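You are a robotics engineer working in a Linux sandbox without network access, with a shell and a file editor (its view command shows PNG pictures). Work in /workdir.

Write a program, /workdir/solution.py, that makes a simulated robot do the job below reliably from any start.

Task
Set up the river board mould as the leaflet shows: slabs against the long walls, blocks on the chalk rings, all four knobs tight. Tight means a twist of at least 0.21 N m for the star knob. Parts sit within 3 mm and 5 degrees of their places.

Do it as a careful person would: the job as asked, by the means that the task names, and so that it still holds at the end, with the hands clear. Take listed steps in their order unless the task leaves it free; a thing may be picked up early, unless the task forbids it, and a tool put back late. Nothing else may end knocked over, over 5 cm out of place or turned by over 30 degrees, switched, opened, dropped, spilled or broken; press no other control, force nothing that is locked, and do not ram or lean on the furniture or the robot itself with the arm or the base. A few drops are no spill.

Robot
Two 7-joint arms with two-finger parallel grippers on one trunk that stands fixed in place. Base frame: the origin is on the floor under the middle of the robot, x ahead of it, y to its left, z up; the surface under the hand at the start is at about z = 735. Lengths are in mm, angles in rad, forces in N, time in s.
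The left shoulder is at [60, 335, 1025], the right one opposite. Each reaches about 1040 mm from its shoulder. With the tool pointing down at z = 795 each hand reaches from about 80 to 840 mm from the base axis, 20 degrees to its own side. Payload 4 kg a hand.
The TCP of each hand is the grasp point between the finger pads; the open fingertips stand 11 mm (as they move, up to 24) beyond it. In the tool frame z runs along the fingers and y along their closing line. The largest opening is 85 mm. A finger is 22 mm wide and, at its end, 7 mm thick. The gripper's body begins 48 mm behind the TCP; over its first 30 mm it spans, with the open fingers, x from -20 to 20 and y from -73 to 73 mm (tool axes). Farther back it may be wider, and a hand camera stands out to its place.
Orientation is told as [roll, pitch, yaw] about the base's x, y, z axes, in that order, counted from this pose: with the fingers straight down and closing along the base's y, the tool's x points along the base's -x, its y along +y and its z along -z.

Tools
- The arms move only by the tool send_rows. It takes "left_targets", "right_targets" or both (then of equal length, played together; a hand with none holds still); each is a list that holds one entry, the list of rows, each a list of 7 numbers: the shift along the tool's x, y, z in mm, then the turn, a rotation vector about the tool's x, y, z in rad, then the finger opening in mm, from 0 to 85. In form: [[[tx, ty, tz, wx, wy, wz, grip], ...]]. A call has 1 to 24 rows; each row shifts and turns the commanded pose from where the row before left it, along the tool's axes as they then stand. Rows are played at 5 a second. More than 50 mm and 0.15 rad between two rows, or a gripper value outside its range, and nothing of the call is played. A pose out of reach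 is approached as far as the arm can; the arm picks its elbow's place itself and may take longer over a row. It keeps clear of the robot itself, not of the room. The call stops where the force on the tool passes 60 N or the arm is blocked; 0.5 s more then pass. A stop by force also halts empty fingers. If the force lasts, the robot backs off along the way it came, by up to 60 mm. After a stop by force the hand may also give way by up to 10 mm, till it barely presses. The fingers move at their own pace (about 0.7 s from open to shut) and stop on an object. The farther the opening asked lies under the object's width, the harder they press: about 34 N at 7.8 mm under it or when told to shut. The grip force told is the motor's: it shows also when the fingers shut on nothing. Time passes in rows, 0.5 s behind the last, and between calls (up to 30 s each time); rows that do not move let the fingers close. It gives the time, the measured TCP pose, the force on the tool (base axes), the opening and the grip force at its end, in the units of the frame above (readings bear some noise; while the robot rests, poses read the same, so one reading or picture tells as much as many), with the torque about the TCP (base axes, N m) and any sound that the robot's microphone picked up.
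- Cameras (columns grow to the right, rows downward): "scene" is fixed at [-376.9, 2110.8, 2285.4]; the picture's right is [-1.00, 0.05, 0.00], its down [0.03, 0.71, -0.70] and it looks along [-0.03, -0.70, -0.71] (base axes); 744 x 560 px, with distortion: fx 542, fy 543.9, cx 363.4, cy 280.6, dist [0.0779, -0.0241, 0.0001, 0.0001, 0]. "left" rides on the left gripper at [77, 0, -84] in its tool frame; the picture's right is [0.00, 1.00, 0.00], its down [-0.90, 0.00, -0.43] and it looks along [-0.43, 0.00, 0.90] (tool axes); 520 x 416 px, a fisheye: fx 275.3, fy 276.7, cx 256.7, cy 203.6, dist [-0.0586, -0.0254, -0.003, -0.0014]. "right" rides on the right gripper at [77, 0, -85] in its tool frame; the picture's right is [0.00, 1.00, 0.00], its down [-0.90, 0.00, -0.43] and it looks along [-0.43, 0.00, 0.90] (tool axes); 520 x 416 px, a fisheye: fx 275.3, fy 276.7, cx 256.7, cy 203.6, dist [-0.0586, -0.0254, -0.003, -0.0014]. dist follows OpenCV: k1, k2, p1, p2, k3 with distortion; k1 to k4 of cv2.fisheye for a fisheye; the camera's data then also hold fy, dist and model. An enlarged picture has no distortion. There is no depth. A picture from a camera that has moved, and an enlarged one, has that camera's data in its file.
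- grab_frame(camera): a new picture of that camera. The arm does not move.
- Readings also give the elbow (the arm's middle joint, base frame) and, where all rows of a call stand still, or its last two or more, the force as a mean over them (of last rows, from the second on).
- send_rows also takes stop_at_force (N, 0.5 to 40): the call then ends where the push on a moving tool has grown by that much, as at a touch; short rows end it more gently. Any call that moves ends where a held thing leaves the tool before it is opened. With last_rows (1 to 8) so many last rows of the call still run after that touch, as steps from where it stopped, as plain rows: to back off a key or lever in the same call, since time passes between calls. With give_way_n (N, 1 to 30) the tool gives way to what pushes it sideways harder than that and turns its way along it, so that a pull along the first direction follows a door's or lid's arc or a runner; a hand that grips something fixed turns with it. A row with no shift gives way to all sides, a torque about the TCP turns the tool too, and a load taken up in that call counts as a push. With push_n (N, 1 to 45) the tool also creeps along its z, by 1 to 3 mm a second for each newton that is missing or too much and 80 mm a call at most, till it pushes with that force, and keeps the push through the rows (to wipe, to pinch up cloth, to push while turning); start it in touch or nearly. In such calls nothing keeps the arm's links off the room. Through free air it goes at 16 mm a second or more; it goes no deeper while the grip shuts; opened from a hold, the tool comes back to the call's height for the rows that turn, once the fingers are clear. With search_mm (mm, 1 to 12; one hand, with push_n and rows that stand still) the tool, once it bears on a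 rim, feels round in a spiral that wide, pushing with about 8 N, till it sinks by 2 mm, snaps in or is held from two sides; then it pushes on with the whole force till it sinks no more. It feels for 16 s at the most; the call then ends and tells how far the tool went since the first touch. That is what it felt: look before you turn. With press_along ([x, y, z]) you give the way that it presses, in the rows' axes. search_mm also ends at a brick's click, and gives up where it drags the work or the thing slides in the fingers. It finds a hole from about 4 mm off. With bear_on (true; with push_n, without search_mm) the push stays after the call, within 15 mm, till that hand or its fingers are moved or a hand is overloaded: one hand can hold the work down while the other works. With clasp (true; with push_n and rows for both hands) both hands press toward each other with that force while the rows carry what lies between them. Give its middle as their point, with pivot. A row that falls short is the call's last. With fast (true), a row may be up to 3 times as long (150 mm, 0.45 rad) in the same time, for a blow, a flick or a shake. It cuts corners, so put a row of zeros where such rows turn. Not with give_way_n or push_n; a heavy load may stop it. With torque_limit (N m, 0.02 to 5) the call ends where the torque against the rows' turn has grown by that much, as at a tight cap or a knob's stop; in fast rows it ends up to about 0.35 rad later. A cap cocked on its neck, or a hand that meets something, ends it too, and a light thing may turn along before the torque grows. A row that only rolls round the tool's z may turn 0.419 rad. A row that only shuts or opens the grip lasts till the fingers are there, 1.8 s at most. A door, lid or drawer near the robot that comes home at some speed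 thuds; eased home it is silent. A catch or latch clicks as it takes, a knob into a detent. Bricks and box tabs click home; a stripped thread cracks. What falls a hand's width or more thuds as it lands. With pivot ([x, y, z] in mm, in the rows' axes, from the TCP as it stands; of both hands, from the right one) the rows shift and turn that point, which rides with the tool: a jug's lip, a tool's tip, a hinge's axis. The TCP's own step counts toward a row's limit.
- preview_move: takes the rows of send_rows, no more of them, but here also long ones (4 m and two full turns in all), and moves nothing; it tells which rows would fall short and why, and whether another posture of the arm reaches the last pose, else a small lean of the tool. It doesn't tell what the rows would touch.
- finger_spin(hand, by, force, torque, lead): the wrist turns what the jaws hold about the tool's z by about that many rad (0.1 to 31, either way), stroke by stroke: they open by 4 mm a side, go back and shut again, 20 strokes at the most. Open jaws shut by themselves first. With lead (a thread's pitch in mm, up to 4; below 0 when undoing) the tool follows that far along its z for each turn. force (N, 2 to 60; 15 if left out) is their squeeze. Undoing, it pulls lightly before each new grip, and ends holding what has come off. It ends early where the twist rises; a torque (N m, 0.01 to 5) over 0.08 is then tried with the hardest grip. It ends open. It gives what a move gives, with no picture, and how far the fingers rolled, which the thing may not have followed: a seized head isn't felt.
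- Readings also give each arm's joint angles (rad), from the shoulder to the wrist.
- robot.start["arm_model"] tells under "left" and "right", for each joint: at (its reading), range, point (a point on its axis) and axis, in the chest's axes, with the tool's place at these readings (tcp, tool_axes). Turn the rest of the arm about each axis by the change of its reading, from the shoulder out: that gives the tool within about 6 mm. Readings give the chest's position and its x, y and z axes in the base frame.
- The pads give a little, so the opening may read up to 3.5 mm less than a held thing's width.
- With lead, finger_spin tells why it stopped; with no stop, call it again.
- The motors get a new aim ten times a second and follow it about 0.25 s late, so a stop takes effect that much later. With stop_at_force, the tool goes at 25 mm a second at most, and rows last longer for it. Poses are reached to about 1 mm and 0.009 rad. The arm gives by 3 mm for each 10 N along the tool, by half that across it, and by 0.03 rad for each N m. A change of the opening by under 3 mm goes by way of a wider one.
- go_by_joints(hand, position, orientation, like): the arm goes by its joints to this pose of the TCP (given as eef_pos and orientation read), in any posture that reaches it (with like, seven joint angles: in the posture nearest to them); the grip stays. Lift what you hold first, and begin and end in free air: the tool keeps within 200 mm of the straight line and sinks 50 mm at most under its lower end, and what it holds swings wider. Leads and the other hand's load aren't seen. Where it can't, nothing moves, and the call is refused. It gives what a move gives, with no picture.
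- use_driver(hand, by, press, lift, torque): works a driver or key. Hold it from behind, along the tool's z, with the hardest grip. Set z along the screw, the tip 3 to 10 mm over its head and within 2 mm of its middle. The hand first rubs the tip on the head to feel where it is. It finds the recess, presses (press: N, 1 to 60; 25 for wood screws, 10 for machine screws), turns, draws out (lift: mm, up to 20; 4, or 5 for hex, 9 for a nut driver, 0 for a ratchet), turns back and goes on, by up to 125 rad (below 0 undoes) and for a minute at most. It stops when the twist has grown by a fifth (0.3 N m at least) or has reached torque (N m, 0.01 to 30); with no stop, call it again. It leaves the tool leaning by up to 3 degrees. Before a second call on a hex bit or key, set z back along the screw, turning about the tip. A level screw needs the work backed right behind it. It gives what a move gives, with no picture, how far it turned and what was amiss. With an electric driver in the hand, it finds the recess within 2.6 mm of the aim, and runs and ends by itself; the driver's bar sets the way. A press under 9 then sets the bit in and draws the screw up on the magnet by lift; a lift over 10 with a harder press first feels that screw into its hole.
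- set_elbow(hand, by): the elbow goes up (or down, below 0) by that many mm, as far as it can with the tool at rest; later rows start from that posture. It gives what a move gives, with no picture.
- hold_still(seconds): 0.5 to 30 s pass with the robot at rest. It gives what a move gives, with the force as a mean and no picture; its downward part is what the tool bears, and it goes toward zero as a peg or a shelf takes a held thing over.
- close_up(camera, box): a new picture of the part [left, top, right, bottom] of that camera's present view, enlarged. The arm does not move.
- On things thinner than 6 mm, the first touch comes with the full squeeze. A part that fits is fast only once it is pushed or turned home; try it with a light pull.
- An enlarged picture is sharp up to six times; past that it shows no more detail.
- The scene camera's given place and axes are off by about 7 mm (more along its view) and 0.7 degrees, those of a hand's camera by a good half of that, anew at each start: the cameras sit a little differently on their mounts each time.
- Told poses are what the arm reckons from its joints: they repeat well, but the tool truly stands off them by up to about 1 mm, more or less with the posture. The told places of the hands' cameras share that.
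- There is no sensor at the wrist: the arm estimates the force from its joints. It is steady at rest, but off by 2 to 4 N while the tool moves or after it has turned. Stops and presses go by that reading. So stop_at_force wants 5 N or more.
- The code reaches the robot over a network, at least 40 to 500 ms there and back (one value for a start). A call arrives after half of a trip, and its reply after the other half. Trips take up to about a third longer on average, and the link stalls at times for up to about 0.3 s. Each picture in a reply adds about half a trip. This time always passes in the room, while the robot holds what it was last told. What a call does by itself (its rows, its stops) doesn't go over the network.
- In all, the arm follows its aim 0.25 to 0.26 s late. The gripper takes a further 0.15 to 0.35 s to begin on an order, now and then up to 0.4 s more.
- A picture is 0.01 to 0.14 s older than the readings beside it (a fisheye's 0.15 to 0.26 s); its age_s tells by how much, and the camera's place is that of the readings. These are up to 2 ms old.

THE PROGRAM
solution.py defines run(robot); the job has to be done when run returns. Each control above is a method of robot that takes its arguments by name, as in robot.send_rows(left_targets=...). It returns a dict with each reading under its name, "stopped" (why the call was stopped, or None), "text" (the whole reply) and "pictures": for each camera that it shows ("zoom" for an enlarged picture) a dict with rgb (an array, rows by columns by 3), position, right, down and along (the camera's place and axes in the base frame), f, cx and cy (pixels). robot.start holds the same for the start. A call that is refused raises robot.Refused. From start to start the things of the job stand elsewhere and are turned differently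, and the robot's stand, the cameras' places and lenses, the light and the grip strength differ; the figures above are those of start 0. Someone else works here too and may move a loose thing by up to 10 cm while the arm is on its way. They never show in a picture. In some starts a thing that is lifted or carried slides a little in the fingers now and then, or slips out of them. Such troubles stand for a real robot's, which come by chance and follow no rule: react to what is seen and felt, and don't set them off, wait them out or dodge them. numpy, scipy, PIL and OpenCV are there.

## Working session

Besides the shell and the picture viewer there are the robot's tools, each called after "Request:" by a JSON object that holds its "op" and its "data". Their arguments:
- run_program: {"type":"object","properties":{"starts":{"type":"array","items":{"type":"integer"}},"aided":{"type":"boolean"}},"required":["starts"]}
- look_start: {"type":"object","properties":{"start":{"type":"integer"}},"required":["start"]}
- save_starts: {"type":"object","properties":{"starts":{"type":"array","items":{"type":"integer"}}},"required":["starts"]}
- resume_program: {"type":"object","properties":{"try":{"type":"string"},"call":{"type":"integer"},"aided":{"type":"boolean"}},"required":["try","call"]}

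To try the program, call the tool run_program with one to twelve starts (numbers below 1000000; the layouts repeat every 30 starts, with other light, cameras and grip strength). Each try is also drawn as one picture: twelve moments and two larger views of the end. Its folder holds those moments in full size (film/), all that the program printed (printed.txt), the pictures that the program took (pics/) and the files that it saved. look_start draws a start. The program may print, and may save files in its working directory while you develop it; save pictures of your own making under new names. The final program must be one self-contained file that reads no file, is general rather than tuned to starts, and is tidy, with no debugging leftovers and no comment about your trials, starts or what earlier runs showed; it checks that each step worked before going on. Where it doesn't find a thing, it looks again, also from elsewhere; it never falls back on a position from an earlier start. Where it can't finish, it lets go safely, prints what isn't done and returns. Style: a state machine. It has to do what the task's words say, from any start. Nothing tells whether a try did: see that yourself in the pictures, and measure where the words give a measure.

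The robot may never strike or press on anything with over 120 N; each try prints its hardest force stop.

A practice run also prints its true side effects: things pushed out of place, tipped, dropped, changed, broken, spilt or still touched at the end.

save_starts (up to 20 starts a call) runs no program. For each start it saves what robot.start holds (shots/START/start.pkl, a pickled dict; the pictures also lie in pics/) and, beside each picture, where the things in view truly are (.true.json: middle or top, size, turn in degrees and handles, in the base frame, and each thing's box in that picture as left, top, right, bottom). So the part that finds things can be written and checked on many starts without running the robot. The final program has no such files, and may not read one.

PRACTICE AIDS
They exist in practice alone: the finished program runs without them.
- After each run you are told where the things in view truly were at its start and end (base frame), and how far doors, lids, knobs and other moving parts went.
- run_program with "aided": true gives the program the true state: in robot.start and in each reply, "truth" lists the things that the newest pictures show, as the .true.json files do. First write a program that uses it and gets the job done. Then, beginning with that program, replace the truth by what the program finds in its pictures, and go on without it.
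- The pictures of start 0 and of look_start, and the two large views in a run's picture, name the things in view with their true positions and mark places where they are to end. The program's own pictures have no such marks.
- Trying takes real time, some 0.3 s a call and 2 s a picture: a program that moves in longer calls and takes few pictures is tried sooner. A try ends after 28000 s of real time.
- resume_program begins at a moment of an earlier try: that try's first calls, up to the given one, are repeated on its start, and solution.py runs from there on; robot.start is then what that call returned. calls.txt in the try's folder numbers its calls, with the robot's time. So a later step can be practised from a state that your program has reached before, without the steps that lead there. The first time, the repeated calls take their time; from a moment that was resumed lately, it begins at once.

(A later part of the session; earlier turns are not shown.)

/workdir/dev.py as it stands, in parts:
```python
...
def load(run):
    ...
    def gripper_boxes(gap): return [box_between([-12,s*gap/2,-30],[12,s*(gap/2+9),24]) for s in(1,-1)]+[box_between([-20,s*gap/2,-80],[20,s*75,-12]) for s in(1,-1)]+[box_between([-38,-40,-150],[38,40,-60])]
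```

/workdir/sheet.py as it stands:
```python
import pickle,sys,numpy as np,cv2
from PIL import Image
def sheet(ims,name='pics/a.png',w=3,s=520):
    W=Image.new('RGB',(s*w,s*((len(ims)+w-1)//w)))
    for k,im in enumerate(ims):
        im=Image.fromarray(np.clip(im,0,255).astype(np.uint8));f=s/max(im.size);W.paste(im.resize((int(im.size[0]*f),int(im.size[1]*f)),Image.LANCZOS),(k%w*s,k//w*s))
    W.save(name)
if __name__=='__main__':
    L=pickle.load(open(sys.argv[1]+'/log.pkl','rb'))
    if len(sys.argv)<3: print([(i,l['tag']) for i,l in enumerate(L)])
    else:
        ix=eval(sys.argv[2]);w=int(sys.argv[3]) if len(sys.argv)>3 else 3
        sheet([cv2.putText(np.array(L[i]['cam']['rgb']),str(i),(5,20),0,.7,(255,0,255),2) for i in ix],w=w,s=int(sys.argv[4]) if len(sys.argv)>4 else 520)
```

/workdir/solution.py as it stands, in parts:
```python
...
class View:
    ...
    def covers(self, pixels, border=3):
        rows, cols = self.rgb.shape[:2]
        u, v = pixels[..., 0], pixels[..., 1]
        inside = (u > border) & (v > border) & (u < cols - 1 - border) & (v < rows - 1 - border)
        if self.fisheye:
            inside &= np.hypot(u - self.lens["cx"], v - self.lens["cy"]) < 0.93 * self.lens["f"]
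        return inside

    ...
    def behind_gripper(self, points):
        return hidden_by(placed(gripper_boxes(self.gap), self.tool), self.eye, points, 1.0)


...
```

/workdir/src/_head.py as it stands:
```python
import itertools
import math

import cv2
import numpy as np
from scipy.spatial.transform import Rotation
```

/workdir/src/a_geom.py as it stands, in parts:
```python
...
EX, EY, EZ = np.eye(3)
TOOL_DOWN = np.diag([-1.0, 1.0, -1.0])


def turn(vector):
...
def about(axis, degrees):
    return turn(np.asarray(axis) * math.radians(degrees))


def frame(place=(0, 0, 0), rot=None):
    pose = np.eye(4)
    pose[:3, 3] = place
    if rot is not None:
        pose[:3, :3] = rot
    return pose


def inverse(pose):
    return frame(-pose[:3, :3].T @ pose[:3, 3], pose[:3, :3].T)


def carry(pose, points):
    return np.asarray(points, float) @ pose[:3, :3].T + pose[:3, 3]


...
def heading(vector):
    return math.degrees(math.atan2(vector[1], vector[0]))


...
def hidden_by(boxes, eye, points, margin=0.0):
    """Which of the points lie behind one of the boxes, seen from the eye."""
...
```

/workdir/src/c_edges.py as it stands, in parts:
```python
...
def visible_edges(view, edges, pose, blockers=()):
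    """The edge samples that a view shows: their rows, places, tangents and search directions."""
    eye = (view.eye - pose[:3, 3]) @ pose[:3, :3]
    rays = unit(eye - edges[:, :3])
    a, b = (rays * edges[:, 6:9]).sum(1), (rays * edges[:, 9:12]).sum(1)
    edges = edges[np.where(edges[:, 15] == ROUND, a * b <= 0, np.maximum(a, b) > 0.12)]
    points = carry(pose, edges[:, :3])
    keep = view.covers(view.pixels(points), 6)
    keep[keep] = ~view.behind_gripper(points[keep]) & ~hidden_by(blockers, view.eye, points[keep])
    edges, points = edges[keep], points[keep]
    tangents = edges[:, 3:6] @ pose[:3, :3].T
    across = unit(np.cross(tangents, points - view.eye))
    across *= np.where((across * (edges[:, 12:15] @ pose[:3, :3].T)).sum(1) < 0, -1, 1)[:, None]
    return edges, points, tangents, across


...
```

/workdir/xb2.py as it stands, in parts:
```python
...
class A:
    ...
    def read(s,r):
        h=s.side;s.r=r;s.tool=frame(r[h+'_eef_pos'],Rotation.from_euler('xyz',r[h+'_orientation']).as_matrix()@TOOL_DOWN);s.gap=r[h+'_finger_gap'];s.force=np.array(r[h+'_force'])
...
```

View /workdir/start0/pics/000_scene.png

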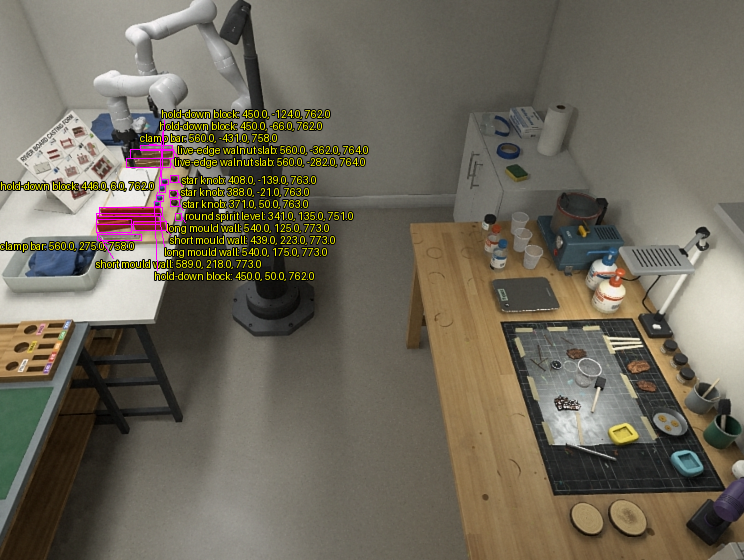

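```bash
cd /workdir && cat lay.py && cat lay.txt | cut -c1-420 | head -80; ls shots/0 shots/0/pics; cat shots/0/pics/*scene*.true.json | head -c 2500
```

```text
import json,pickle,sys,numpy as np
from PIL import Image
for s in range(int(sys.argv[1]),int(sys.argv[2])):
    th={}
    for c in ('scene','left','right'):
        for t in json.load(open(f'shots/{s}/pics/000_{c}.true.json'))['things']:
            th[(t['name'],tuple(t['centre']))]=t
    d=pickle.load(open(f'shots/{s}/start.pkl','rb'))
    print('==',s,d['left_eef_pos'],d['right_eef_pos'],d['chest position'])
    for k in sorted(th):
        t=th[k]; print('  ',t['name'],t['centre'],t['size'],t['yaw'],t['tilt'],t['foot_top_z'], {a:b for a,b in t.items() if a not in('name','centre','size','yaw','tilt','foot_top_z','box')} or '')
== 0 [431.4, 159.1, 1061.9] [411.8, -206.5, 1078.1] [-0.2, -0.0, 1024.8]
   clamp bar [560.0, -431.0, 758.0] [172.0, 24.0, 10.0] 0.0 0 [753.0, 763.0] 
   clamp bar [560.0, 275.0, 758.0] [172.0, 24.0, 10.0] 0.0 0 [753.0, 763.0] 
   hold-down block [446.0, 6.0, 762.0] [24.0, 24.0, 18.0] 48.0 0 [753.0, 770.0] 
   hold-down block [450.0, -124.0, 762.0] [24.0, 24.0, 18.0] -90.0 0 [753.0, 770.0] 
   hold-down block [450.0, -66.0, 762.0] [24.0, 24.0, 18.0] -90.0 0 [753.0, 770.0] 
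   hold-down block [450.0, 50.0, 762.0] [24.0, 24.0, 18.0] -90.0 0 [753.0, 770.0] 
   live-edge walnut slab [560.0, -362.0, 764.0] [200.0, 48.0, 22.0] 0.0 0 [753.0, 775.0] 
   live-edge walnut slab [560.0, -282.0, 764.0] [200.0, 48.0, 22.0] 0.0 0 [753.0, 775.0] 
   long mould wall [540.0, 125.0, 773.0] [250.0, 16.0, 40.0] -180.0 0 [753.0, 793.0] 
   long mould wall [540.0, 175.0, 773.0] [250.0, 16.0, 40.0] -180.0 0 [753.0, 793.0] 
   round spirit level [341.0, 135.0, 751.0] [32.0, 32.0, 15.0] -90.0 90 [732.0, 770.0] 
   short mould wall [439.0, 223.0, 773.0] [128.0, 12.0, 40.0] 0.0 0 [753.0, 793.0] 
   short mould wall [589.0, 218.0, 773.0] [128.0, 12.0, 40.0] 12.0 0 [753.0, 793.0] 
   star knob [371.0, 50.0, 763.0] [32.0, 28.0, 20.0] 37.0 0 [753.0, 773.0] 
   star knob [388.0, -21.0, 763.0] [32.0, 28.0, 20.0] -90.0 0 [753.0, 773.0] 
   star knob [408.0, -139.0, 763.0] [32.0, 28.0, 20.0] 176.0 0 [753.0, 773.0] 
== 1 [517.4, 166.2, 1030.6] [477.7, -259.0, 1045.6] [0.2, -0.1, 1024.9]
   clamp bar [510.0, -381.0, 758.0] [172.0, 24.0, 10.0] 0.0 0 [753.0, 763.0] 
   clamp bar [552.0, 331.0, 758.0] [172.0, 24.0, 10.0] 161.0 0 [753.0, 763.0] 
   hold-down block [374.0, -15.0, 762.0] [24.0, 24.0, 18.0] -1.0 0 [753.0, 770.0] 
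   hold-down block [400.0, -74.0, 762.0] [24.0, 24.0, 18.0] -90.0 0 [753.0, 770.0] 
   hold-down block [400.0, 42.0, 762.0] [24.0, 24.0, 18.0] -90.0 0 [753.0, 770.0] 
   hold-down block [402.0, 116.0, 762.0] [24.0, 24.0, 18.0] -39.0 0 [753.0, 770.0] 
   live-edge walnut slab [510.0, -312.0, 764.0] [200.0, 48.0, 22.0] 0.0 0 [753.0, 775.0] 
   live-edge walnut slab [510.0, -232.0, 764.0] [200.0, 48.0, 22.0] 0.0 0 [753.0, 775.0] 
   long mould wall [490.0, 175.0, 773.0] [250.0, 16.0, 40.0] -180.0 0 [753.0, 793.0] 
   long mould wall [490.0, 225.0, 773.0] [250.0, 16.0, 40.0] -180.0 0 [753.0, 793.0] 
   round spirit level [348.0, -173.0, 760.0] [32.0, 32.0, 15.0] 32.0 0 [753.0, 768.0] 
   short mould wall [360.0, 334.0, 773.0] [128.0, 12.0, 40.0] -96.0 0 [753.0, 793.0] 
   short mould wall [551.0, 273.0, 773.0] [128.0, 12.0, 40.0] 0.0 0 [753.0, 793.0] 
   star knob [289.0, 1.0, 749.0] [32.0, 28.0, 20.0] 110.0 90 [728.0, 770.0] 
   star knob [313.0, -45.0, 763.0] [32.0, 28.0, 20.0] 76.0 0 [753.0, 773.0] 
   star knob [317.0, 134.0, 763.0] [32.0, 28.0, 20.0] 66.0 0 [753.0, 773.0] 
== 2 [485.8, 243.8, 1010.4] [510.7, -185.7, 1001.0] [0.0, 0.1, 1024.8]
   clamp bar [527.0, -428.0, 753.0] [172.0, 24.0, 10.0] -49.0 10 [735.0, 771.0] 
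   clamp bar [610.0, 325.0, 758.0] [172.0, 24.0, 10.0] 0.0 0 [753.0, 763.0] 
   hold-down block [467.0, 137.0, 762.0] [24.0, 24.0, 18.0] 82.0 0 [753.0, 770.0] 
   hold-down block [480.0, 71.0, 762.0] [24.0, 24.0, 18.0] -6.0 0 [753.0, 770.0] 
   hold-down block [500.0, -16.0, 762.0] [24.0, 24.0, 18.0] -90.0 0 [753.0, 770.0] 
   hold-down block [506.0, -62.0, 762.0] [24.0, 24.0, 18.0] -69.0 0 [753.0, 770.0] 
   live-edge walnut slab [610.0, -312.0, 764.0] [200.0, 48.0, 22.0] 0.0 0 [753.0, 775.0] 
   live-edge walnut slab [610.0, -232.0, 764.0] [200.0, 48.0, 22.0] 0.0 0 [753.0, 775.0] 
   long mould wall [548.0, 188.0, 773.0] [250.0, 16.0, 40.0] 1.0 0 [753.0, 793.0] 
   long mould wall [590.0, 225.0, 773.0] [250.0, 16.0, 40.0] 180.0 0 [753.0, 793.0] 
   round spirit level [436.0, -213.0, 760.0] [32.0, 32.0, 15.0] 143.0 0 [753.0, 768.0] 
   short mould wall [481.0, 311.0, 773.0] [128.0, 12.0, 40.0] 101.0 0 [753.0, 793.0] 
   short mould wall [651.0, 273.0, 773.0] [128.0, 12.0, 40.0] 0.0 0 [753.0, 793.0] 
   star knob [384.0, 150.0, 749.0] [32.0, 28.0, 20.0] -91.0 90 [728.0, 770.0] 
   star knob [415.0, 16.0, 763.0] [32.0, 28.0, 20.0] -9.0 0 [753.0, 773.0] 
   star knob [438.0, -37.0, 763.0] [32.0, 28.0, 20.0] -90.0 0 [753.0, 773.0] 
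== 3 [427.1, 170.6, 1058.6] [493.0, -228.8, 1004.6] [-0.1, 0.1, 1024.9]
   clamp bar [510.0, -381.0, 758.0] [172.0, 24.0, 10.0] 0.0 0 [753.0, 763.0] 
   clamp bar [510.0, 325.0, 758.0] [172.0, 24.0, 10.0] 0.0 0 [753.0, 763.0] 
   hold-down block [400.0, -74.0, 762.0] [24.0, 24.0, 18.0] -90.0 0 [753.0, 770.0] 
   hold-down block [400.0, -16.0, 762.0] [24.0, 24.0, 18.0] -90.0 0 [753.0, 770.0] 
   hold-down block [400.0, 42.0, 762.0] [24.0, 24.0, 18.0] -90.0 0 [753.0, 770.0] 
   hold-down block [400.0, 100.0, 762.0] [24.0, 24.0, 18.0] -90.0 0 [753.0, 770.0] 
   live-edge walnut slab [510.0, -312.0, 764.0] [200.0, 48.0, 22.0] 0.0 0 [753.0, 775.0] 
   live-edge walnut slab [510.0, -232.0, 764.0] [200.0, 48.0, 22.0] 0.0 0 [753.0, 775.0] 
   long mould wall [490.0, 175.0, 773.0] [250.0, 16.0, 40.0] -180.0 0 [753.0, 793.0] 
   long mould wall [490.0, 225.0, 773.0] [250.0, 16.0, 40.0] -180.0 0 [753.0, 793.0] 
   round spirit level [373.0, -205.0, 760.0] [32.0, 32.0, 15.0] 32.0 0 [753.0, 768.0] 
   short mould wall [389.0, 273.0, 773.0] [128.0, 12.0, 40.0] 0.0 0 [753.0, 793.0] 
   short mould wall [650.0, 285.0, 770.0] [128.0, 12.0, 40.0] -179.0 14 [735.0, 805.0] 
   star knob [325.0, 117.0, 763.0] [32.0, 28.0, 20.0] 179.0 0 [753.0, 773.0] 
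   star knob [338.0, -37.0, 763.0] [32.0, 28.0, 20.0] -90.0 0 [753.0, 773.0] 
   star knob [338.0, 29.0, 763.0] [32.0, 28.0, 20.0] -90.0 0 [753.0, 773.0] 
== 4 [481.2, 402.5, 1058.6] [375.4, -24.4, 1018.1] [-0.0, 0.1, 1024.8]
   clamp bar [504.0, 508.0, 750.0] [172.0, 24.0, 10.0] 57.0 8 [735.0, 766.0] 
   clamp bar [560.0, -281.0, 758.0] [172.0, 24.0, 10.0] 0.0 0 [753.0, 763.0] 
   hold-down block [434.0, 70.0, 762.0] [24.0, 24.0, 18.0] -137.0 0 [753.0, 770.0] 
   hold-down block [450.0, 26.0, 762.0] [24.0, 24.0, 18.0] -90.0 0 [753.0, 770.0] 
   hold-down block [450.0, 142.0, 762.0] [24.0, 24.0, 18.0] -90.0 0 [753.0, 770.0] 
   hold-down block [465.0, 213.0, 762.0] [24.0, 24.0, 18.0] -144.0 0 [753.0, 770.0] 
   live-edge walnut slab [560.0, -212.0, 764.0] [200.0, 48.0, 22.0] 0.0 0 [753.0, 775.0] 
   live-edge walnut slab [560.0, -132.0, 764.0] [200.0, 48.0, 22.0] 0.0 0 [753.0, 775.0] 
   long mould wall [506.0, 315.0, 773.0] [250.0, 16.0, 40.0] -175.0 0 [753.0, 793.0] 
   long mould wall [540.0, 275.0, 773.0] [250.0, 16.0, 40.0] -180.0 0 [753.0, 793.0] 
   round spirit level [377.0, -54.0, 760.0] [32.0, 32.0, 15.0] 108.0 0 [753.0, 768.0] 
shots/0:
pics
start.pkl

shots/0/pics:
000_left.json
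000_left.png
000_left.true.json
000_right.json
000_right.png
000_right.true.json
000_scene.json
000_scene.png
000_scene.true.json
{"time_s": 0.0, "things": [{"name": "long mould wall", "centre": [540.0, 125.0, 773.0], "size": [250.0, 16.0, 40.0], "yaw": -180.0, "tilt": 0, "foot_top_z": [753.0, 793.0], "box": [99, 207, 162, 216]}, {"name": "short mould wall", "centre": [439.0, 223.0, 773.0], "size": [128.0, 12.0, 40.0], "yaw": 0.0, "tilt": 0, "foot_top_z": [753.0, 793.0], "box": [133, 221, 166, 230]}, {"name": "live-edge walnut slab", "centre": [560.0, -282.0, 764.0], "size": [200.0, 48.0, 22.0], "yaw": 0.0, "tilt": 0, "foot_top_z": [753.0, 775.0], "box": [126, 158, 170, 167]}, {"name": "clamp bar", "centre": [560.0, 275.0, 758.0], "size": [172.0, 24.0, 10.0], "yaw": 0.0, "tilt": 0, "foot_top_z": [753.0, 763.0], "box": [97, 234, 141, 240]}, {"name": "long mould wall", "centre": [540.0, 175.0, 773.0], "size": [250.0, 16.0, 40.0], "yaw": -180.0, "tilt": 0, "foot_top_z": [753.0, 793.0], "box": [96, 213, 160, 224]}, {"name": "short mould wall", "centre": [589.0, 218.0, 773.0], "size": [128.0, 12.0, 40.0], "yaw": 12.0, "tilt": 0, "foot_top_z": [753.0, 793.0], "box": [96, 219, 131, 232]}, {"name": "live-edge walnut slab", "centre": [560.0, -362.0, 764.0], "size": [200.0, 48.0, 22.0], "yaw": 0.0, "tilt": 0, "foot_top_z": [753.0, 775.0], "box": [130, 149, 173, 158]}, {"name": "clamp bar", "centre": [560.0, -431.0, 758.0], "size": [172.0, 24.0, 10.0], "yaw": 0.0, "tilt": 0, "foot_top_z": [753.0, 763.0], "box": [140, 145, 172, 150]}, {"name": "hold-down block", "centre": [450.0, 50.0, 762.0], "size": [24.0, 24.0, 18.0], "yaw": -90.0, "tilt": 0, "foot_top_z": [753.0, 770.0], "box": [154, 201, 160, 206]}, {"name": "hold-down block", "centre": [446.0, 6.0, 762.0], "size": [24.0, 24.0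, 18.0], "yaw": 48.0, "tilt": 0, "foot_top_z": [753.0, 770.0], "box": [156, 195, 163, 201]}, {"name": "hold-down block", "centre": [450.0, -66.0, 762.0], "size": [24.0, 24.0, 18.0], "yaw": -90.0, "tilt": 0, "foot_top_z": [753.0, 770.0], "box": [159, 185, 165, 192]}, {"name": "hold-down block", "centre": [450.0, -124.0, 762.0], "size": [24.0, 24.0, 18.0], "yaw": -90.0, "tilt": 0, "foot_top_z": [753.0, 770.0], "box": [161, 179, 168, 184]}, {"name": "round spirit level", "centre": [341.0, 135.0, 751.0], "size": [32.0, 32.0, 15.0], "yaw": -90.0, "tilt": 90, "foot_top_z": [732.0, 770.0], "box": [175, 213, 181, 220]}, {"name": "star knob", "centre": [371.0, 50.0, 763.0], "size": [32.0, 28.0, 20.0], "yaw": 37.0, "tilt": 0, "foot_top_z": [753.0, 773.0], "box": [170, 199, 179, 206]}, {"name": "star knob", "centre": [388.0, -21.
```

```bash
cd /workdir && python sheet.py runs/005_start5; python sheet.py runs/006_start2; python sheet.py runs/007_start5; python sheet.py runs/008_start5; python - <<'E'
import pickle,numpy as np
from sheet import sheet
ims=[]
for s in (0,2,9,19,23,27):
    d=pickle.load(open(f'shots/{s}/start.pkl','rb'))
    ims+= [d['pictures']['left']['rgb'],d['pictures']['right']['rgb']]
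sheet(ims,w=4,s=480)
E
grep -E "^==" lay.txt | cut -c1-80
```

```text
[(0, 'yaw0'), (1, 'yawz0'), (2, 'yaw-60'), (3, 'yawz-60'), (4, 'yaw-120'), (5, 'yawz-120'), (6, 'yaw-180'), (7, 'yawz-180'), (8, 'yaw-240'), (9, 'yawz-240'), (10, 'yaw-300'), (11, 'yawz-300'), (12, 'f'), (13, 'z'), (14, 'f'), (15, 'z'), (16, 'f'), (17, 'z'), (18, 'f'), (19, 'z'), (20, 'f'), (21, 'z'), (22, 'f'), (23, 'z'), (24, 'g60'), (25, 'g40'), (26, 'g20'), (27, 'g0'), (28, 'f'), (29, 'z'), (30, 'f'), (31, 'z'), (32, 'f'), (33, 'z'), (34, 'f'), (35, 'z')]
[(0, 'cal'), (1, 'calz'), (2, 'cal'), (3, 'calz'), (4, 'cal'), (5, 'calz'), (6, 'cal'), (7, 'calz'), (8, 'cal'), (9, 'calz'), (10, 'cal'), (11, 'calz'), (12, 'stud'), (13, 'studz'), (14, 'recess'), (15, 'level'), (16, 'knobside'), (17, 'tipped'), (18, 'tipped'), (19, 'tipped'), (20, 'tipped'), (21, 'other'), (22, 'other'), (23, 'other'), (24, 'other'), (25, 'other'), (26, 'other'), (27, 'other'), (28, 'cal'), (29, 'calz'), (30, 'cal'), (31, 'calz'), (32, 'cal'), (33, 'calz'), (34, 'cal'), (35, 'calz'), (36, 'cal'), (37, 'calz'), (38, 'cal'), (39, 'calz'), (40, 'wall'), (41, 'wall'), (42, 'bar'), (43, 'tub'), (44, 'tub'), (45, 'tub')]
[(0, 'long before'), (1, 'long hover'), (2, 'long hoverz'), (3, 'long in'), (4, 'long before'), (5, 'long hover'), (6, 'long hoverz'), (7, 'long in'), (8, 'short before'), (9, 'short hover'), (10, 'short hoverz'), (11, 'short in'), (12, 'short before'), (13, 'short hover'), (14, 'short hoverz'), (15, 'short in'), (16, 'slab before'), (17, 'slab hover'), (18, 'slab hoverz'), (19, 'slab in'), (20, 'after'), (21, 'after'), (22, 'slab before'), (23, 'slab hover'), (24, 'slab hoverz'), (25, 'slab in'), (26, 'after'), (27, 'after'), (28, 'block before'), (29, 'block hover'), (30, 'block hoverz'), (31, 'block in'), (32, 'block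 before'), (33, 'block hover'), (34, 'block hoverz'), (35, 'block in'), (36, 'block before'), (37, 'block hover'), (38, 'block hoverz'), (39, 'block in'), (40, 'block before'), (41, 'block hover'), (42, 'block hoverz'), (43, 'block in'), (44, 'bar before'), (45, 'bar hover'), (46, 'bar hoverz'), (47, 'bar in'), (48, 'bar before'), (49, 'bar hover'), (50, 'bar hoverz'), (51, 'bar in'), (52, 'after')]
[(0, 'knob before'), (1, 'knob hover'), (2, 'knob on'), (3, 'knob spun'), (4, 'knob spun'), (5, 'knob spun'), (6, 'knob spun')]
== 0 [431.4, 159.1, 1061.9] [411.8, -206.5, 1078.1] [-0.2, -0.0, 1024.8]
== 1 [517.4, 166.2, 1030.6] [477.7, -259.0, 1045.6] [0.2, -0.1, 1024.9]
== 2 [485.8, 243.8, 1010.4] [510.7, -185.7, 1001.0] [0.0, 0.1, 1024.8]
== 3 [427.1, 170.6, 1058.6] [493.0, -228.8, 1004.6] [-0.1, 0.1, 1024.9]
== 4 [481.2, 402.5, 1058.6] [375.4, -24.4, 1018.1] [-0.0, 0.1, 1024.8]
== 5 [439.7, 136.0, 1069.0] [486.7, -241.5, 1034.2] [-0.0, -0.0, 1024.9]
== 6 [539.7, 63.0, 1090.3] [495.3, -374.4, 1089.3] [0.0, -0.1, 1024.7]
== 7 [512.9, 178.9, 1001.7] [456.4, -295.1, 1065.0] [0.1, -0.2, 1025.0]
== 8 [522.9, 147.2, 1002.3] [418.7, -191.2, 1098.0] [0.2, -0.1, 1024.8]
== 9 [426.4, 172.7, 1101.1] [512.8, -180.1, 1002.1] [-0.1, -0.2, 1024.7]
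== 10 [452.6, 301.5, 1054.0] [454.9, -66.6, 1086.6] [0.0, 0.0, 1024.8]
== 11 [509.2, 188.6, 1034.9] [415.1, -197.2, 1073.0] [0.0, -0.0, 1024.9]
== 12 [512.0, 344.1, 1021.7] [450.8, -88.5, 1071.2] [-0.1, 0.2, 1024.7]
== 13 [478.2, 257.2, 1082.4] [516.3, -168.0, 1034.9] [-0.1, -0.0, 1024.8]
== 14 [487.1, 241.5, 1061.3] [502.1, -209.2, 1030.9] [-0.0, 0.1, 1024.8]
== 15 [495.5, 384.2, 1016.3] [457.0, -48.8, 999.4] [0.1, 0.1, 1024.6]
== 16 [431.5, 158.7, 1098.4] [471.1, -332.4, 1058.4] [-0.0, 0.1, 1024.7]
== 17 [450.6, 94.4, 1091.0] [483.8, -248.4, 1019.4] [0.1, -0.1, 1024.7]
== 18 [500.5, 211.8, 1040.0] [511.0, -186.1, 1017.5] [-0.1, 0.1, 1024.8]
== 19 [520.0, 157.7, 999.1] [501.1, -210.2, 1021.3] [-0.0, -0.0, 1024.8]
== 20 [477.9, 258.1, 1079.1] [492.6, -229.8, 1053.7] [-0.1, -0.0, 1024.7]
== 21 [453.6, 299.1, 1096.9] [434.7, -149.5, 1074.2] [-0.1, 0.0, 1024.8]
== 22 [511.9, 182.4, 996.8] [505.9, -197.6, 1031.7] [0.0, -0.1, 1024.7]
== 23 [445.7, 113.3, 1037.1] [553.8, -373.0, 996.5] [-0.2, 0.1, 1025.0]
== 24 [532.8, 106.1, 1021.0] [490.6, -234.5, 1015.5] [0.1, -0.0, 1024.7]
== 25 [451.9, 84.2, 1047.0] [536.5, -324.4, 995.5] [0.1, 0.0, 1024.8]
== 26 [511.3, 184.6, 1038.0] [448.4, -307.5, 1086.4] [-0.2, -0.1, 1024.8]
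== 27 [522.0, 149.8, 1021.1] [491.9, -231.4, 1040.2] [-0.1, -0.3, 1024.9]
== 28 [472.9, 267.5, 1043.3] [453.7, -73.4, 1077.0] [-0.1, 0.2, 1024.8]
== 29 [498.0, 217.6, 1014.7] [471.0, -271.4, 1080.1] [-0.0, 0.0, 1024.9]
== 30 [490.8, 234.1, 1026.6] [414.2, -199.4, 1078.0] [0.2, 0.0, 1024.8]
== 31 [511.5, 183.7, 1013.4] [435.9, -147.2, 1098.9] [-0.1, -0.0, 1024.8]
== 32 [435.4, 148.3, 1078.5] [495.5, -225.0, 1037.5] [-0.1, 0.2, 1024.7]
== 33 [512.7, 179.2, 1027.2] [475.7, -262.7, 1085.2] [0.2, -0.0, 1024.9]
== 34 [458.7, 291.8, 1092.0] [456.0, -64.9, 1095.7] [-0.1, -0.0, 1024.8]
== 35 [518.2, 164.4, 1040.4] [492.7, -229.6, 1058.5] [0.0, -0.0, 1024.8]
== 36 [539.9, 61.8, 1078.9] [464.7, -281.8, 1088.8] [-0.0, 0.0, 1024.6]
== 37 [508.3, 192.9, 1040.0] [411.6, -204.7, 1076.3] [0.0, 0.1, 1024.8]
== 38 [436.4, 145.1, 1047.7] [485.8, -244.0, 997.4] [0.0, 0.0, 1024.9]
== 39 [510.4, 187.0, 1049.8] [439.0, -137.1, 1094.2] [0.0, -0.0, 1024.8]
```

View /workdir/pics/a.png

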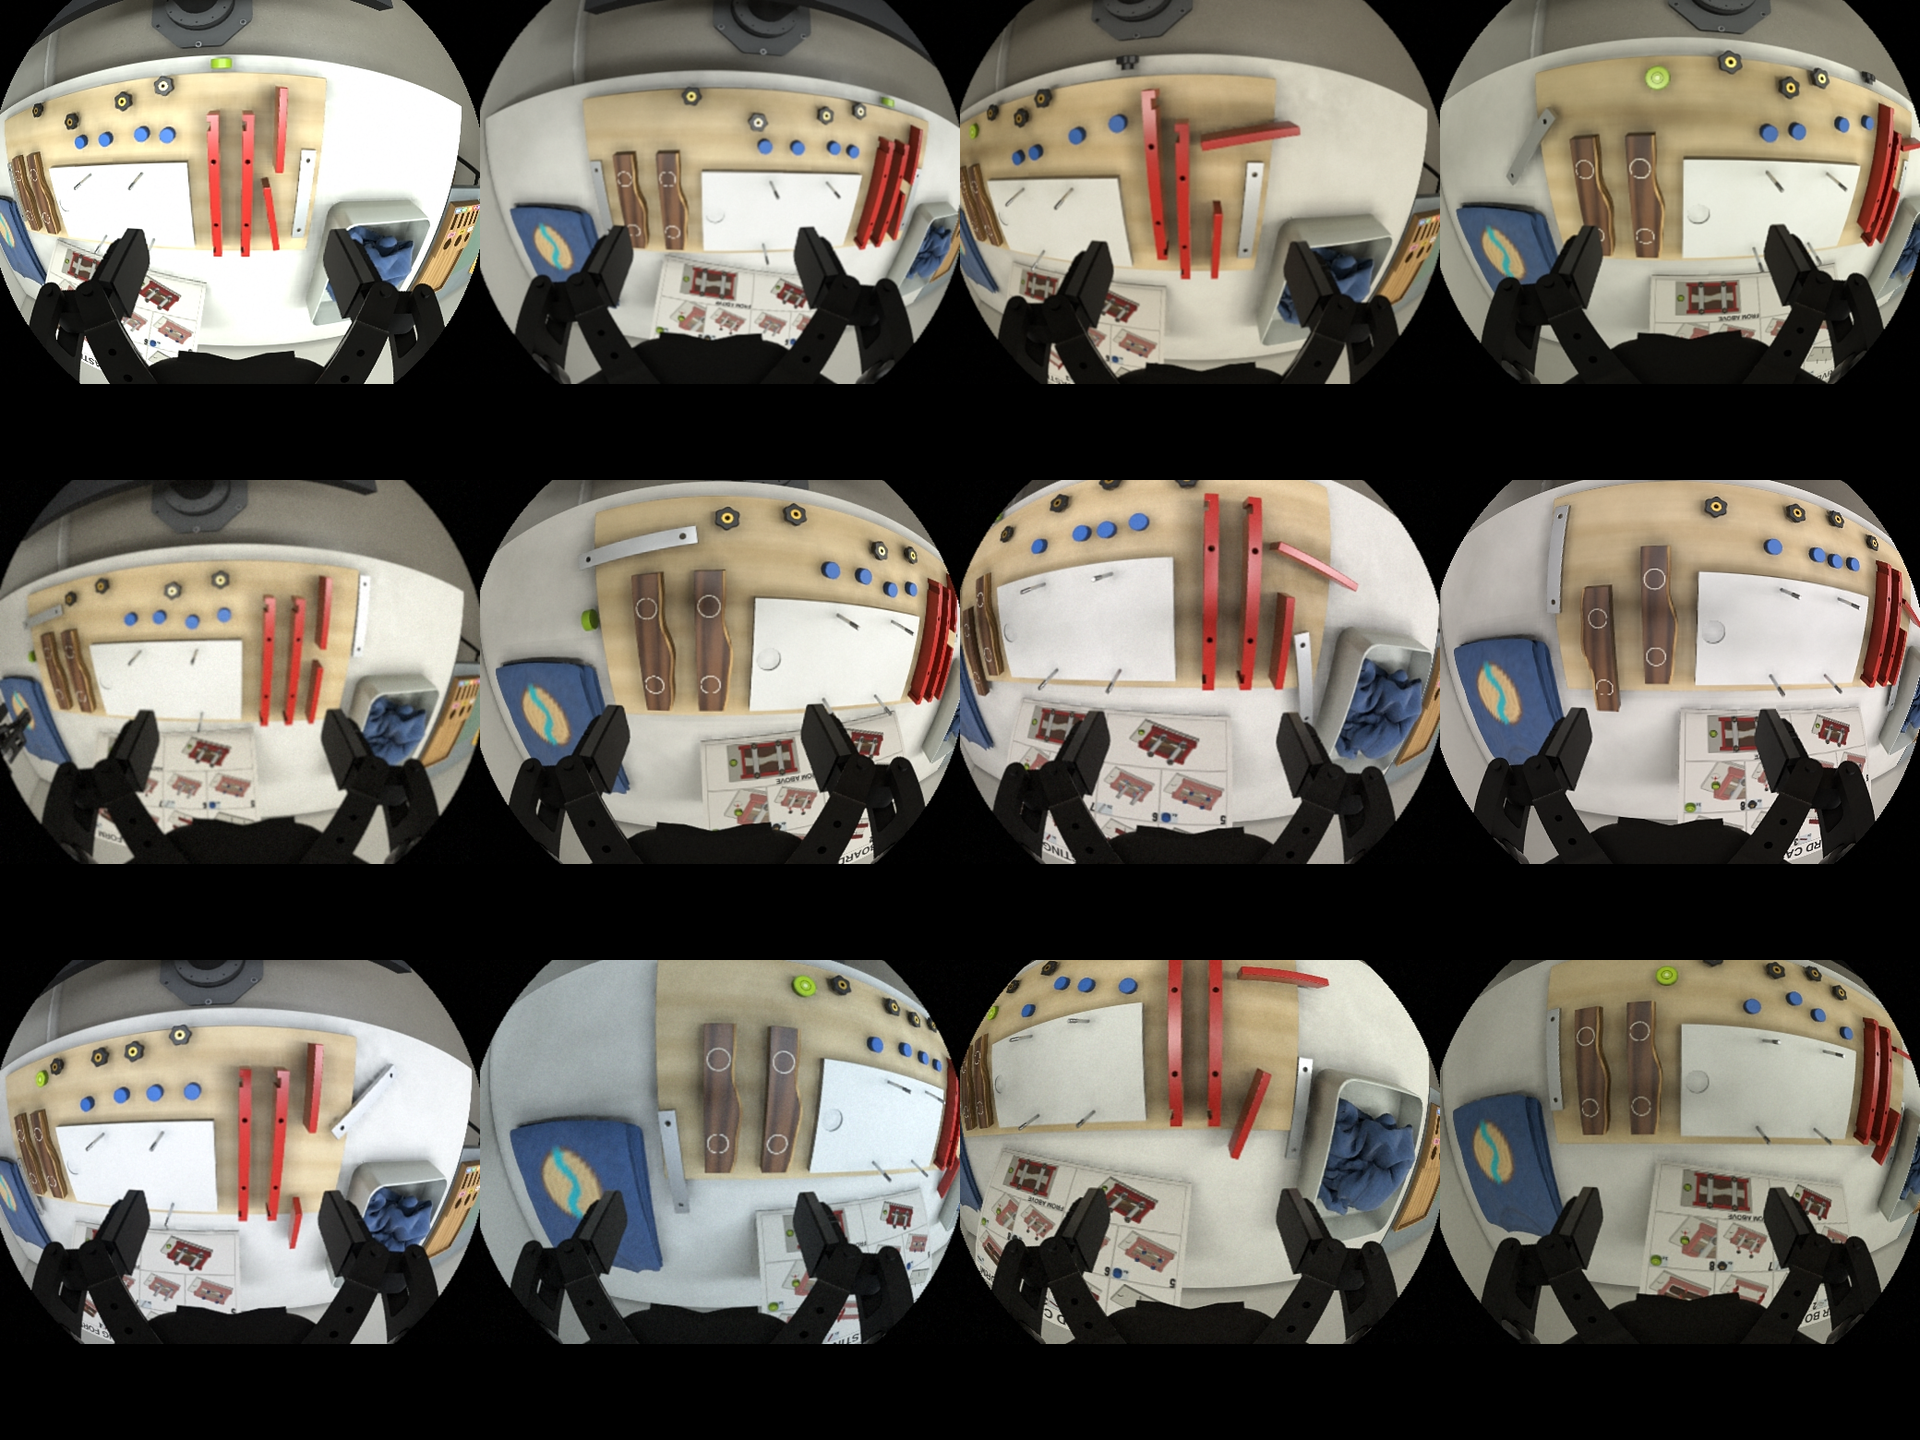

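```bash
cd /workdir && cat > src/b_view.py <<'E'
# ---------------------------------------------------------------- pictures

class View:
    """One picture of a hand camera, with the state of that hand when it was taken."""

    def __init__(self, picture, arm):
        self.arm, self.lens = arm, {k: v for k, v in picture.items() if k != "rgb"}
        self.rgb = cv2.GaussianBlur(np.asarray(picture["rgb"], np.float32), (0, 0), 0.6)
        self.tool = told_camera(picture) @ inverse(arm.told_mount)
        self.gap = arm.gap
        self.clear = self.clear_pixels()

    @property
    def camera(self):
        return self.tool @ self.arm.mount

    @property
    def eye(self):
        return self.camera[:3, 3]

    def clear_pixels(self):
        """1 where the picture shows the room, 0 on its border and on the gripper."""
        v, u = np.indices(self.rgb.shape[:2])
        clear = np.zeros(u.shape, np.uint8)
        clear[4:-4, 4:-4] = 1
        if self.lens.get("model") == "fisheye":
            clear[np.hypot(u - self.lens["cx"], v - self.lens["cy"]) > 0.92 * self.lens["f"]] = 0
        for middle, half in gripper_boxes(self.gap)[:-2]:
            points = carry(inverse(self.arm.mount) @ middle, LATTICE * (half + 1.5))
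            pixels = project(self.lens, points[points[:, 2] > 5])
            cv2.fillConvexPoly(clear, cv2.convexHull(np.round(pixels).astype(np.int32)), 0)
        return clear.astype(np.float32)

    def pixels(self, points):
        return project(self.lens, carry(inverse(self.camera), points))

    def shows(self, pixels):
        return self.sample(pixels, self.clear) > 0.99

    def sample(self, pixels, image=None):
        flat = np.asarray(pixels, np.float32).reshape(-1, 2)
        count = len(flat)
        flat = np.resize(flat, (count // 1024 + 1, 1024, 2))
        image = self.rgb if image is None else image
        values = cv2.remap(image, flat, None, cv2.INTER_LINEAR, borderMode=cv2.BORDER_REPLICATE)
        return values.reshape(-1, *image.shape[2:])[:count].reshape(*pixels.shape[:-1], *image.shape[2:])


def told_camera(picture):
    u, _, v = np.linalg.svd(np.array([picture["right"], picture["down"], picture["along"]]).T)
    return frame(picture["position"], u @ v)


def project(lens, points):
    """Pixel indices of points given in the camera's own frame."""
    x, y, z = points[..., 0], points[..., 1], points[..., 2]
    if lens.get("model") == "fisheye":
        radius = np.hypot(x, y) + 1e-9
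        angle = np.minimum(np.arctan2(radius, z), 1.3)
        k, square = lens["dist"], angle * angle
        scale = angle * (1 + square * (k[0] + square * (k[1] + square * (k[2] + square * k[3])))) / radius
    else:
        scale = 1 / np.maximum(z, 1e-3)
    return np.stack([lens["cx"] - 0.5 + lens["f"] * x * scale,
                     lens["cy"] - 0.5 + lens.get("fy", lens["f"]) * y * scale], -1)


E
python - <<'E'
import re
s=open('src/a_geom.py').read()
s=s.replace('TOOL_DOWN = np.diag([-1.0, 1.0, -1.0])\n','TOOL_DOWN = np.diag([-1.0, 1.0, -1.0])\nLATTICE = np.array(list(itertools.product(np.linspace(-1, 1, 5), repeat=3)))\n')
open('src/a_geom.py','w').write(s)
s=open('src/c_edges.py').read()
s=s.replace('''    keep = view.covers(view.pixels(points), 6)
    keep[keep] = ~view.behind_gripper(points[keep]) & ~hidden_by(blockers, view.eye, points[keep])
''','''    keep = view.shows(view.pixels(points))
    keep[keep] = ~hidden_by(blockers, view.eye, points[keep])
''')
open('src/c_edges.py','w').write(s)
E
cat >> dev.py <<'E'
def load_start(s):
    d=pickle.load(open(f'/workdir/shots/{s}/start.pkl','rb'));V=[]
    for h in ('left','right'):
        tool=frame(d[h+'_eef_pos'],Rotation.from_euler('xyz',d[h+'_orientation']).as_matrix()@TOOL_DOWN)
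        tm=inverse(tool)@told_camera(d['pictures'][h]);a=types.SimpleNamespace(told_mount=tm,mount=tm.copy(),side=h,gap=d[h+'_finger_gap'])
        v=View(d['pictures'][h],a);v.log=dict(cam=d['pictures'][h]);V.append(v)
    return V
def truth(s):
    th={}
    for c in ('scene','left','right'):
        for t in json.load(open(f'/workdir/shots/{s%30}/pics/000_{c}.true.json'))['things']: th[(t['name'],tuple(t['centre']))]=t
    return [th[k] for k in sorted(th)]
E
cat > src/e_find.py <<'E'
# ---------------------------------------------------------------- maps of the table

class Chart:
    """A level grid over a part of the table, onto which pictures are laid."""

    def __init__(self, low, high, cell):
        self.cell = cell
        self.xy = np.stack(np.meshgrid(np.arange(low[0], high[0], cell), np.arange(low[1], high[1], cell),
                                       indexing="ij"), -1)

    def layers(self, views, images, z):
        """The images as they fall on the level z, and where each of them tells something."""
        points = np.dstack([self.xy, np.full(self.xy.shape[:2], z)])
        pixels = [view.pixels(points) for view in views]
        return (np.array([view.sample(p, image) for view, p, image in zip(views, pixels, images)]),
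                np.array([view.shows(p) for view, p in zip(views, pixels)]))

    def stencil(self, length, width, yaw, band):
        """A turned rectangle and the band round it, each summing to one."""
        reach = math.ceil((math.hypot(length, width) / 2 + 1.5 * band) / self.cell)
        along, across = np.moveaxis(np.moveaxis(np.mgrid[-reach:reach + 1, -reach:reach + 1], 0, -1) * self.cell
                                    @ about(EZ, yaw)[:2, :2], -1, 0)
        out = np.maximum(np.abs(along) - length / 2, np.abs(across) - width / 2)
        inside = np.clip(0.5 - out / self.cell, 0, 1)
        around = np.clip(0.5 - (out - band) / self.cell, 0, 1) - inside
        return (inside / inside.sum()).astype(np.float32), (around / around.sum()).astype(np.float32)


def spread_over(image, stencil):
    return cv2.filter2D(np.asarray(image, np.float32), -1, stencil, borderType=cv2.BORDER_CONSTANT)


def warmth(rgb):
    return np.log((rgb[..., 0] + 10) / (rgb[..., 2] + 10))


def spot_plate(views):
    """The white rectangle on the wooden board. Gives its middle as a pose, and how clearly it stands out."""
    chart = Chart((150, -550), (950, 550), 5.0)
    layers, seen = chart.layers(views, [warmth(view.rgb) for view in views], PLATE_Z)
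    best = (0.0, None)
    layers -= np.array([np.percentile(layer[where], 30) for layer, where in zip(layers, seen)])[:, None, None]
    count = seen.sum(0)
    mean = lambda values: (values * seen).sum(0) / np.maximum(count, 1)
    white = mean(np.exp(-(layers / 0.17) ** 2))
    wood = mean(np.exp(-((layers - 0.42) / 0.2) ** 2))
    for yaw in np.arange(-90, 90, 3.0):
        inside, around = chart.stencil(170, 310, yaw, 20)
        score = spread_over(white + 0.6 * (count == 0), inside) ** 3 * spread_over(wood, around)
        cell = np.unravel_index(score.argmax(), score.shape)
        if score[cell] > best[0]:
            best = (float(score[cell]), frame([*chart.xy[cell], PLATE_Z], about(EZ, yaw)))
    return best[1], best[0]


E
cat > t1.py <<'E'
from dev import *
import time
for s in range(40):
    V=load_start(s);t=time.time();p,q=spot_plate(V)
    sl=[t_['centre'] for t_ in truth(s) if 'slab' in t_['name']]
    c=np.array(sl[1][:2])+[20,207]
    cols=[]
    for v in V:
        g=np.array([[x,y,0] for x in range(-50,51,10) for y in range(-90,91,10)]);px=v.pixels(carry(p,g));w=np.median(v.sample(px)[v.shows(px)],0)
        g=np.array([[x,y,-16] for x in range(-200,-95,10) for y in range(-150,151,10)]);px=v.pixels(carry(p,g));wd=np.median(v.sample(px)[v.shows(px)],0)
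        cols+=[w.round(),wd.round(),(wd/w)]
    print(s,p[:2,3],p[:2,3]-c,round(heading(p[:3,0])),round(q,2),*cols)
E
python t1.py
```

```text
0 [575. -80.] [-5. -5.] 0 0.34 [255. 255. 255.] [240. 221. 177.] [0.94 0.87 0.69] [244. 246. 242.] [202. 183. 147.] [0.82 0.74 0.61]
1 [530. -25.] [0. 0.] 0 0.4 [180. 188. 184.] [160. 150. 119.] [0.89 0.79 0.64] [199. 203. 194.] [171. 157. 122.] [0.86 0.77 0.63]
2 [630. -25.] [0. 0.] 0 0.33 [220. 217. 201.] [163. 143. 110.] [0.74 0.66 0.55] [235. 237. 223.] [184. 167. 126.] [0.78 0.7  0.56]
3 [525. -25.] [-5.  0.] 0 0.35 [215. 222. 222.] [174. 162. 133.] [0.81 0.73 0.6 ] [237. 249. 254.] [183. 174. 148.] [0.77 0.7  0.58]
4 [575.  80.] [-5.  5.] 0 0.34 [197. 199. 195.] [164. 150. 120.] [0.84 0.75 0.61] [239. 244. 244.] [202. 187. 154.] [0.85 0.77 0.63]
5 [530. -25.] [0. 0.] 0 0.37 [228. 231. 231.] [191. 175. 141.] [0.84 0.76 0.61] [254. 254. 254.] [226. 209. 167.] [0.89 0.82 0.66]
6 [ 575. -120.] [-5.  5.] 0 0.35 [233. 247. 251.] [200. 192. 159.] [0.85 0.78 0.64] [216. 220. 215.] [185. 172. 138.] [0.85 0.78 0.64]
7 [575. -75.] [-5.  0.] 0 0.36 [220. 226. 220.] [187. 172. 137.] [0.85 0.76 0.62] [242. 243. 235.] [215. 195. 154.] [0.89 0.8  0.65]
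8 [675. -75.] [-5.  0.] 0 0.19 [241. 238. 225.] [198. 174. 133.] [0.82 0.73 0.59] [255. 255. 234.] [232. 193. 140.] [0.91 0.76 0.6 ]
9 [575.  25.] [-5.  0.] 0 0.33 [242. 242. 233.] [203. 182. 141.] [0.84 0.75 0.61] [243. 244. 236.] [197. 179. 142.] [0.81 0.73 0.6 ]
10 [525.  80.] [-5.  5.] 0 0.41 [222. 233. 229.] [173. 163. 128.] [0.78 0.7  0.56] [195. 201. 194.] [149. 138. 107.] [0.77 0.69 0.55]
11 [575. -65.] [-5. 10.] 0 0.33 [201. 203. 202.] [169. 152. 124.] [0.84 0.75 0.61] [227. 231. 231.] [193. 177. 147.] [0.85 0.77 0.63]
12 [575.  80.] [-105.  108.] 0 0.34 [232. 226. 214.] [185. 161. 124.] [0.8  0.71 0.58] [235. 238. 216.] [195. 178. 132.] [0.83 0.75 0.61]
13 [525.  25.] [-5.  0.] 0 0.45 [197. 189. 174.] [173. 148. 109.] [0.88 0.78 0.63] [226. 205. 184.] [194. 158. 113.] [0.86 0.77 0.62]
14 [575. -30.] [-5. -5.] 0 0.39 [229. 226. 215.] [182. 161. 122.] [0.8  0.71 0.57] [189. 179. 169.] [152. 129.  99.] [0.81 0.72 0.58]
15 [580.  80.] [0. 5.] 0 0.31 [233. 237. 233.] [172. 157. 124.] [0.74 0.66 0.53] [234. 230. 219.] [182. 160. 125.] [0.78 0.7  0.57]
16 [580. -75.] [0. 0.] 0 0.36 [205. 201. 188.] [172. 151. 112.] [0.84 0.75 0.6 ] [230. 224. 211.] [191. 167. 127.] [0.83 0.75 0.6 ]
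17 [675. -80.] [-5. -5.] 0 0.26 [237. 235. 224.] [215. 189. 144.] [0.91 0.81 0.64] [255. 253. 237.] [217. 190. 144.] [0.85 0.75 0.61]
18 [625. -25.] [-5.  0.] 0 0.32 [248. 250. 252.] [196. 178. 148.] [0.79 0.71 0.59] [246. 250. 250.] [191. 176. 146.] [0.78 0.7  0.58]
19 [525. -25.] [-57.  94.] 0 0.4 [224. 222. 218.] [203. 179. 145.] [0.9  0.81 0.66] [229. 226. 224.] [204. 180. 147.] [0.89 0.8  0.66]
20 [575. -20.] [-5.  5.] 0 0.38 [239. 232. 217.] [192. 168. 127.] [0.8  0.72 0.59] [229. 235. 231.] [183. 169. 134.] [0.8  0.72 0.58]
21 [575.  25.] [-5.  0.] 0 0.25 [254. 254. 254.] [244. 217. 167.] [0.96 0.86 0.66] [250. 252. 248.] [218. 197. 152.] [0.87 0.78 0.61]
22 [525. -20.] [-5.  5.] 0 0.41 [207. 209. 195.] [190. 171. 129.] [0.92 0.82 0.66] [204. 199. 184.] [184. 161. 122.] [0.9  0.81 0.66]
23 [580. -75.] [0. 0.] 0 0.34 [243. 247. 252.] [206. 191. 161.] [0.85 0.77 0.64] [230. 243. 250.] [187. 179. 154.] [0.81 0.74 0.62]
24 [575. -70.] [-5.  5.] 0 0.39 [193. 195. 193.] [162. 146. 117.] [0.84 0.75 0.61] [244. 242. 237.] [199. 177. 142.] [0.82 0.73 0.6 ]
25 [480. -75.] [0. 0.] 0 0.37 [199. 199. 192.] [167. 149. 116.] [0.84 0.75 0.61] [222. 231. 230.] [184. 173. 141.] [0.83 0.75 0.62]
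26 [475. -75.] [-5.  0.] 0 0.41 [226. 223. 217.] [198. 175. 140.] [0.87 0.78 0.64] [213. 224. 224.] [185. 174. 143.] [0.87 0.78 0.64]
27 [480. -75.] [0. 0.] 0 0.46 [194. 195. 184.] [173. 156. 120.] [0.89 0.8  0.65] [187. 190. 176.] [163. 147. 110.] [0.87 0.77 0.63]
28 [575.  25.] [-5.  0.] 0 0.37 [233. 238. 237.] [172. 158. 125.] [0.74 0.66 0.53] [254. 254. 254.] [191. 176. 146.] [0.75 0.69 0.57]
29 [625. -15.] [-5. 10.] 0 0.27 [232. 230. 223.] [188. 167. 132.] [0.81 0.72 0.59] [254. 254. 254.] [221. 196. 155.] [0.87 0.77 0.61]
30 [580. -70.] [0. 5.] 0 0.36 [237. 227. 207.] [192. 164. 120.] [0.81 0.72 0.58] [210. 203. 186.] [176. 152. 113.] [0.84 0.75 0.61]
31 [525. -30.] [-5. -5.] 0 0.37 [224. 238. 241.] [184. 177. 148.] [0.82 0.75 0.61] [249. 253. 253.] [211. 197. 166.] [0.85 0.78 0.66]
32 [625. -25.] [-5.  0.] 0 0.24 [231. 236. 232.] [199. 182. 144.] [0.86 0.77 0.62] [224. 228. 221.] [190. 172. 137.] [0.85 0.75 0.62]
33 [530. -20.] [0. 5.] 0 0.39 [183. 197. 199.] [157. 152. 125.] [0.86 0.77 0.63] [228. 239. 241.] [194. 184. 152.] [0.85 0.77 0.63]
34 [580.  70.] [ 0. -5.] 0 0.32 [255. 238. 223.] [201. 171. 130.] [0.79 0.72 0.58] [217. 223. 215.] [176. 165. 129.] [0.81 0.74 0.6 ]
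35 [530. -25.] [0. 0.] 0 0.37 [239. 244. 237.] [215. 197. 155.] [0.9  0.81 0.65] [220. 222. 213.] [201. 184. 143.] [0.91 0.83 0.67]
36 [ 575. -125.] [-5.  0.] 0 0.38 [227. 223. 218.] [186. 162. 129.] [0.82 0.73 0.59] [254. 253. 248.] [218. 193. 155.] [0.86 0.77 0.63]
37 [575. -75.] [-5.  0.] 0 0.38 [212. 220. 224.] [174. 162. 137.] [0.82 0.74 0.61] [222. 228. 232.] [189. 177. 151.] [0.85 0.77 0.65]
38 [675. -80.] [-5. -5.] 0 0.19 [255. 255. 255.] [229. 211. 171.] [0.9  0.83 0.67] [254. 254. 252.] [233. 207. 167.] [0.91 0.81 0.66]
39 [580.  25.] [0. 0.] 0 0.34 [212. 212. 210.] [169. 151. 121.] [0.8  0.71 0.58] [253. 254. 254.] [209. 190. 152.] [0.82 0.75 0.6 ]
```

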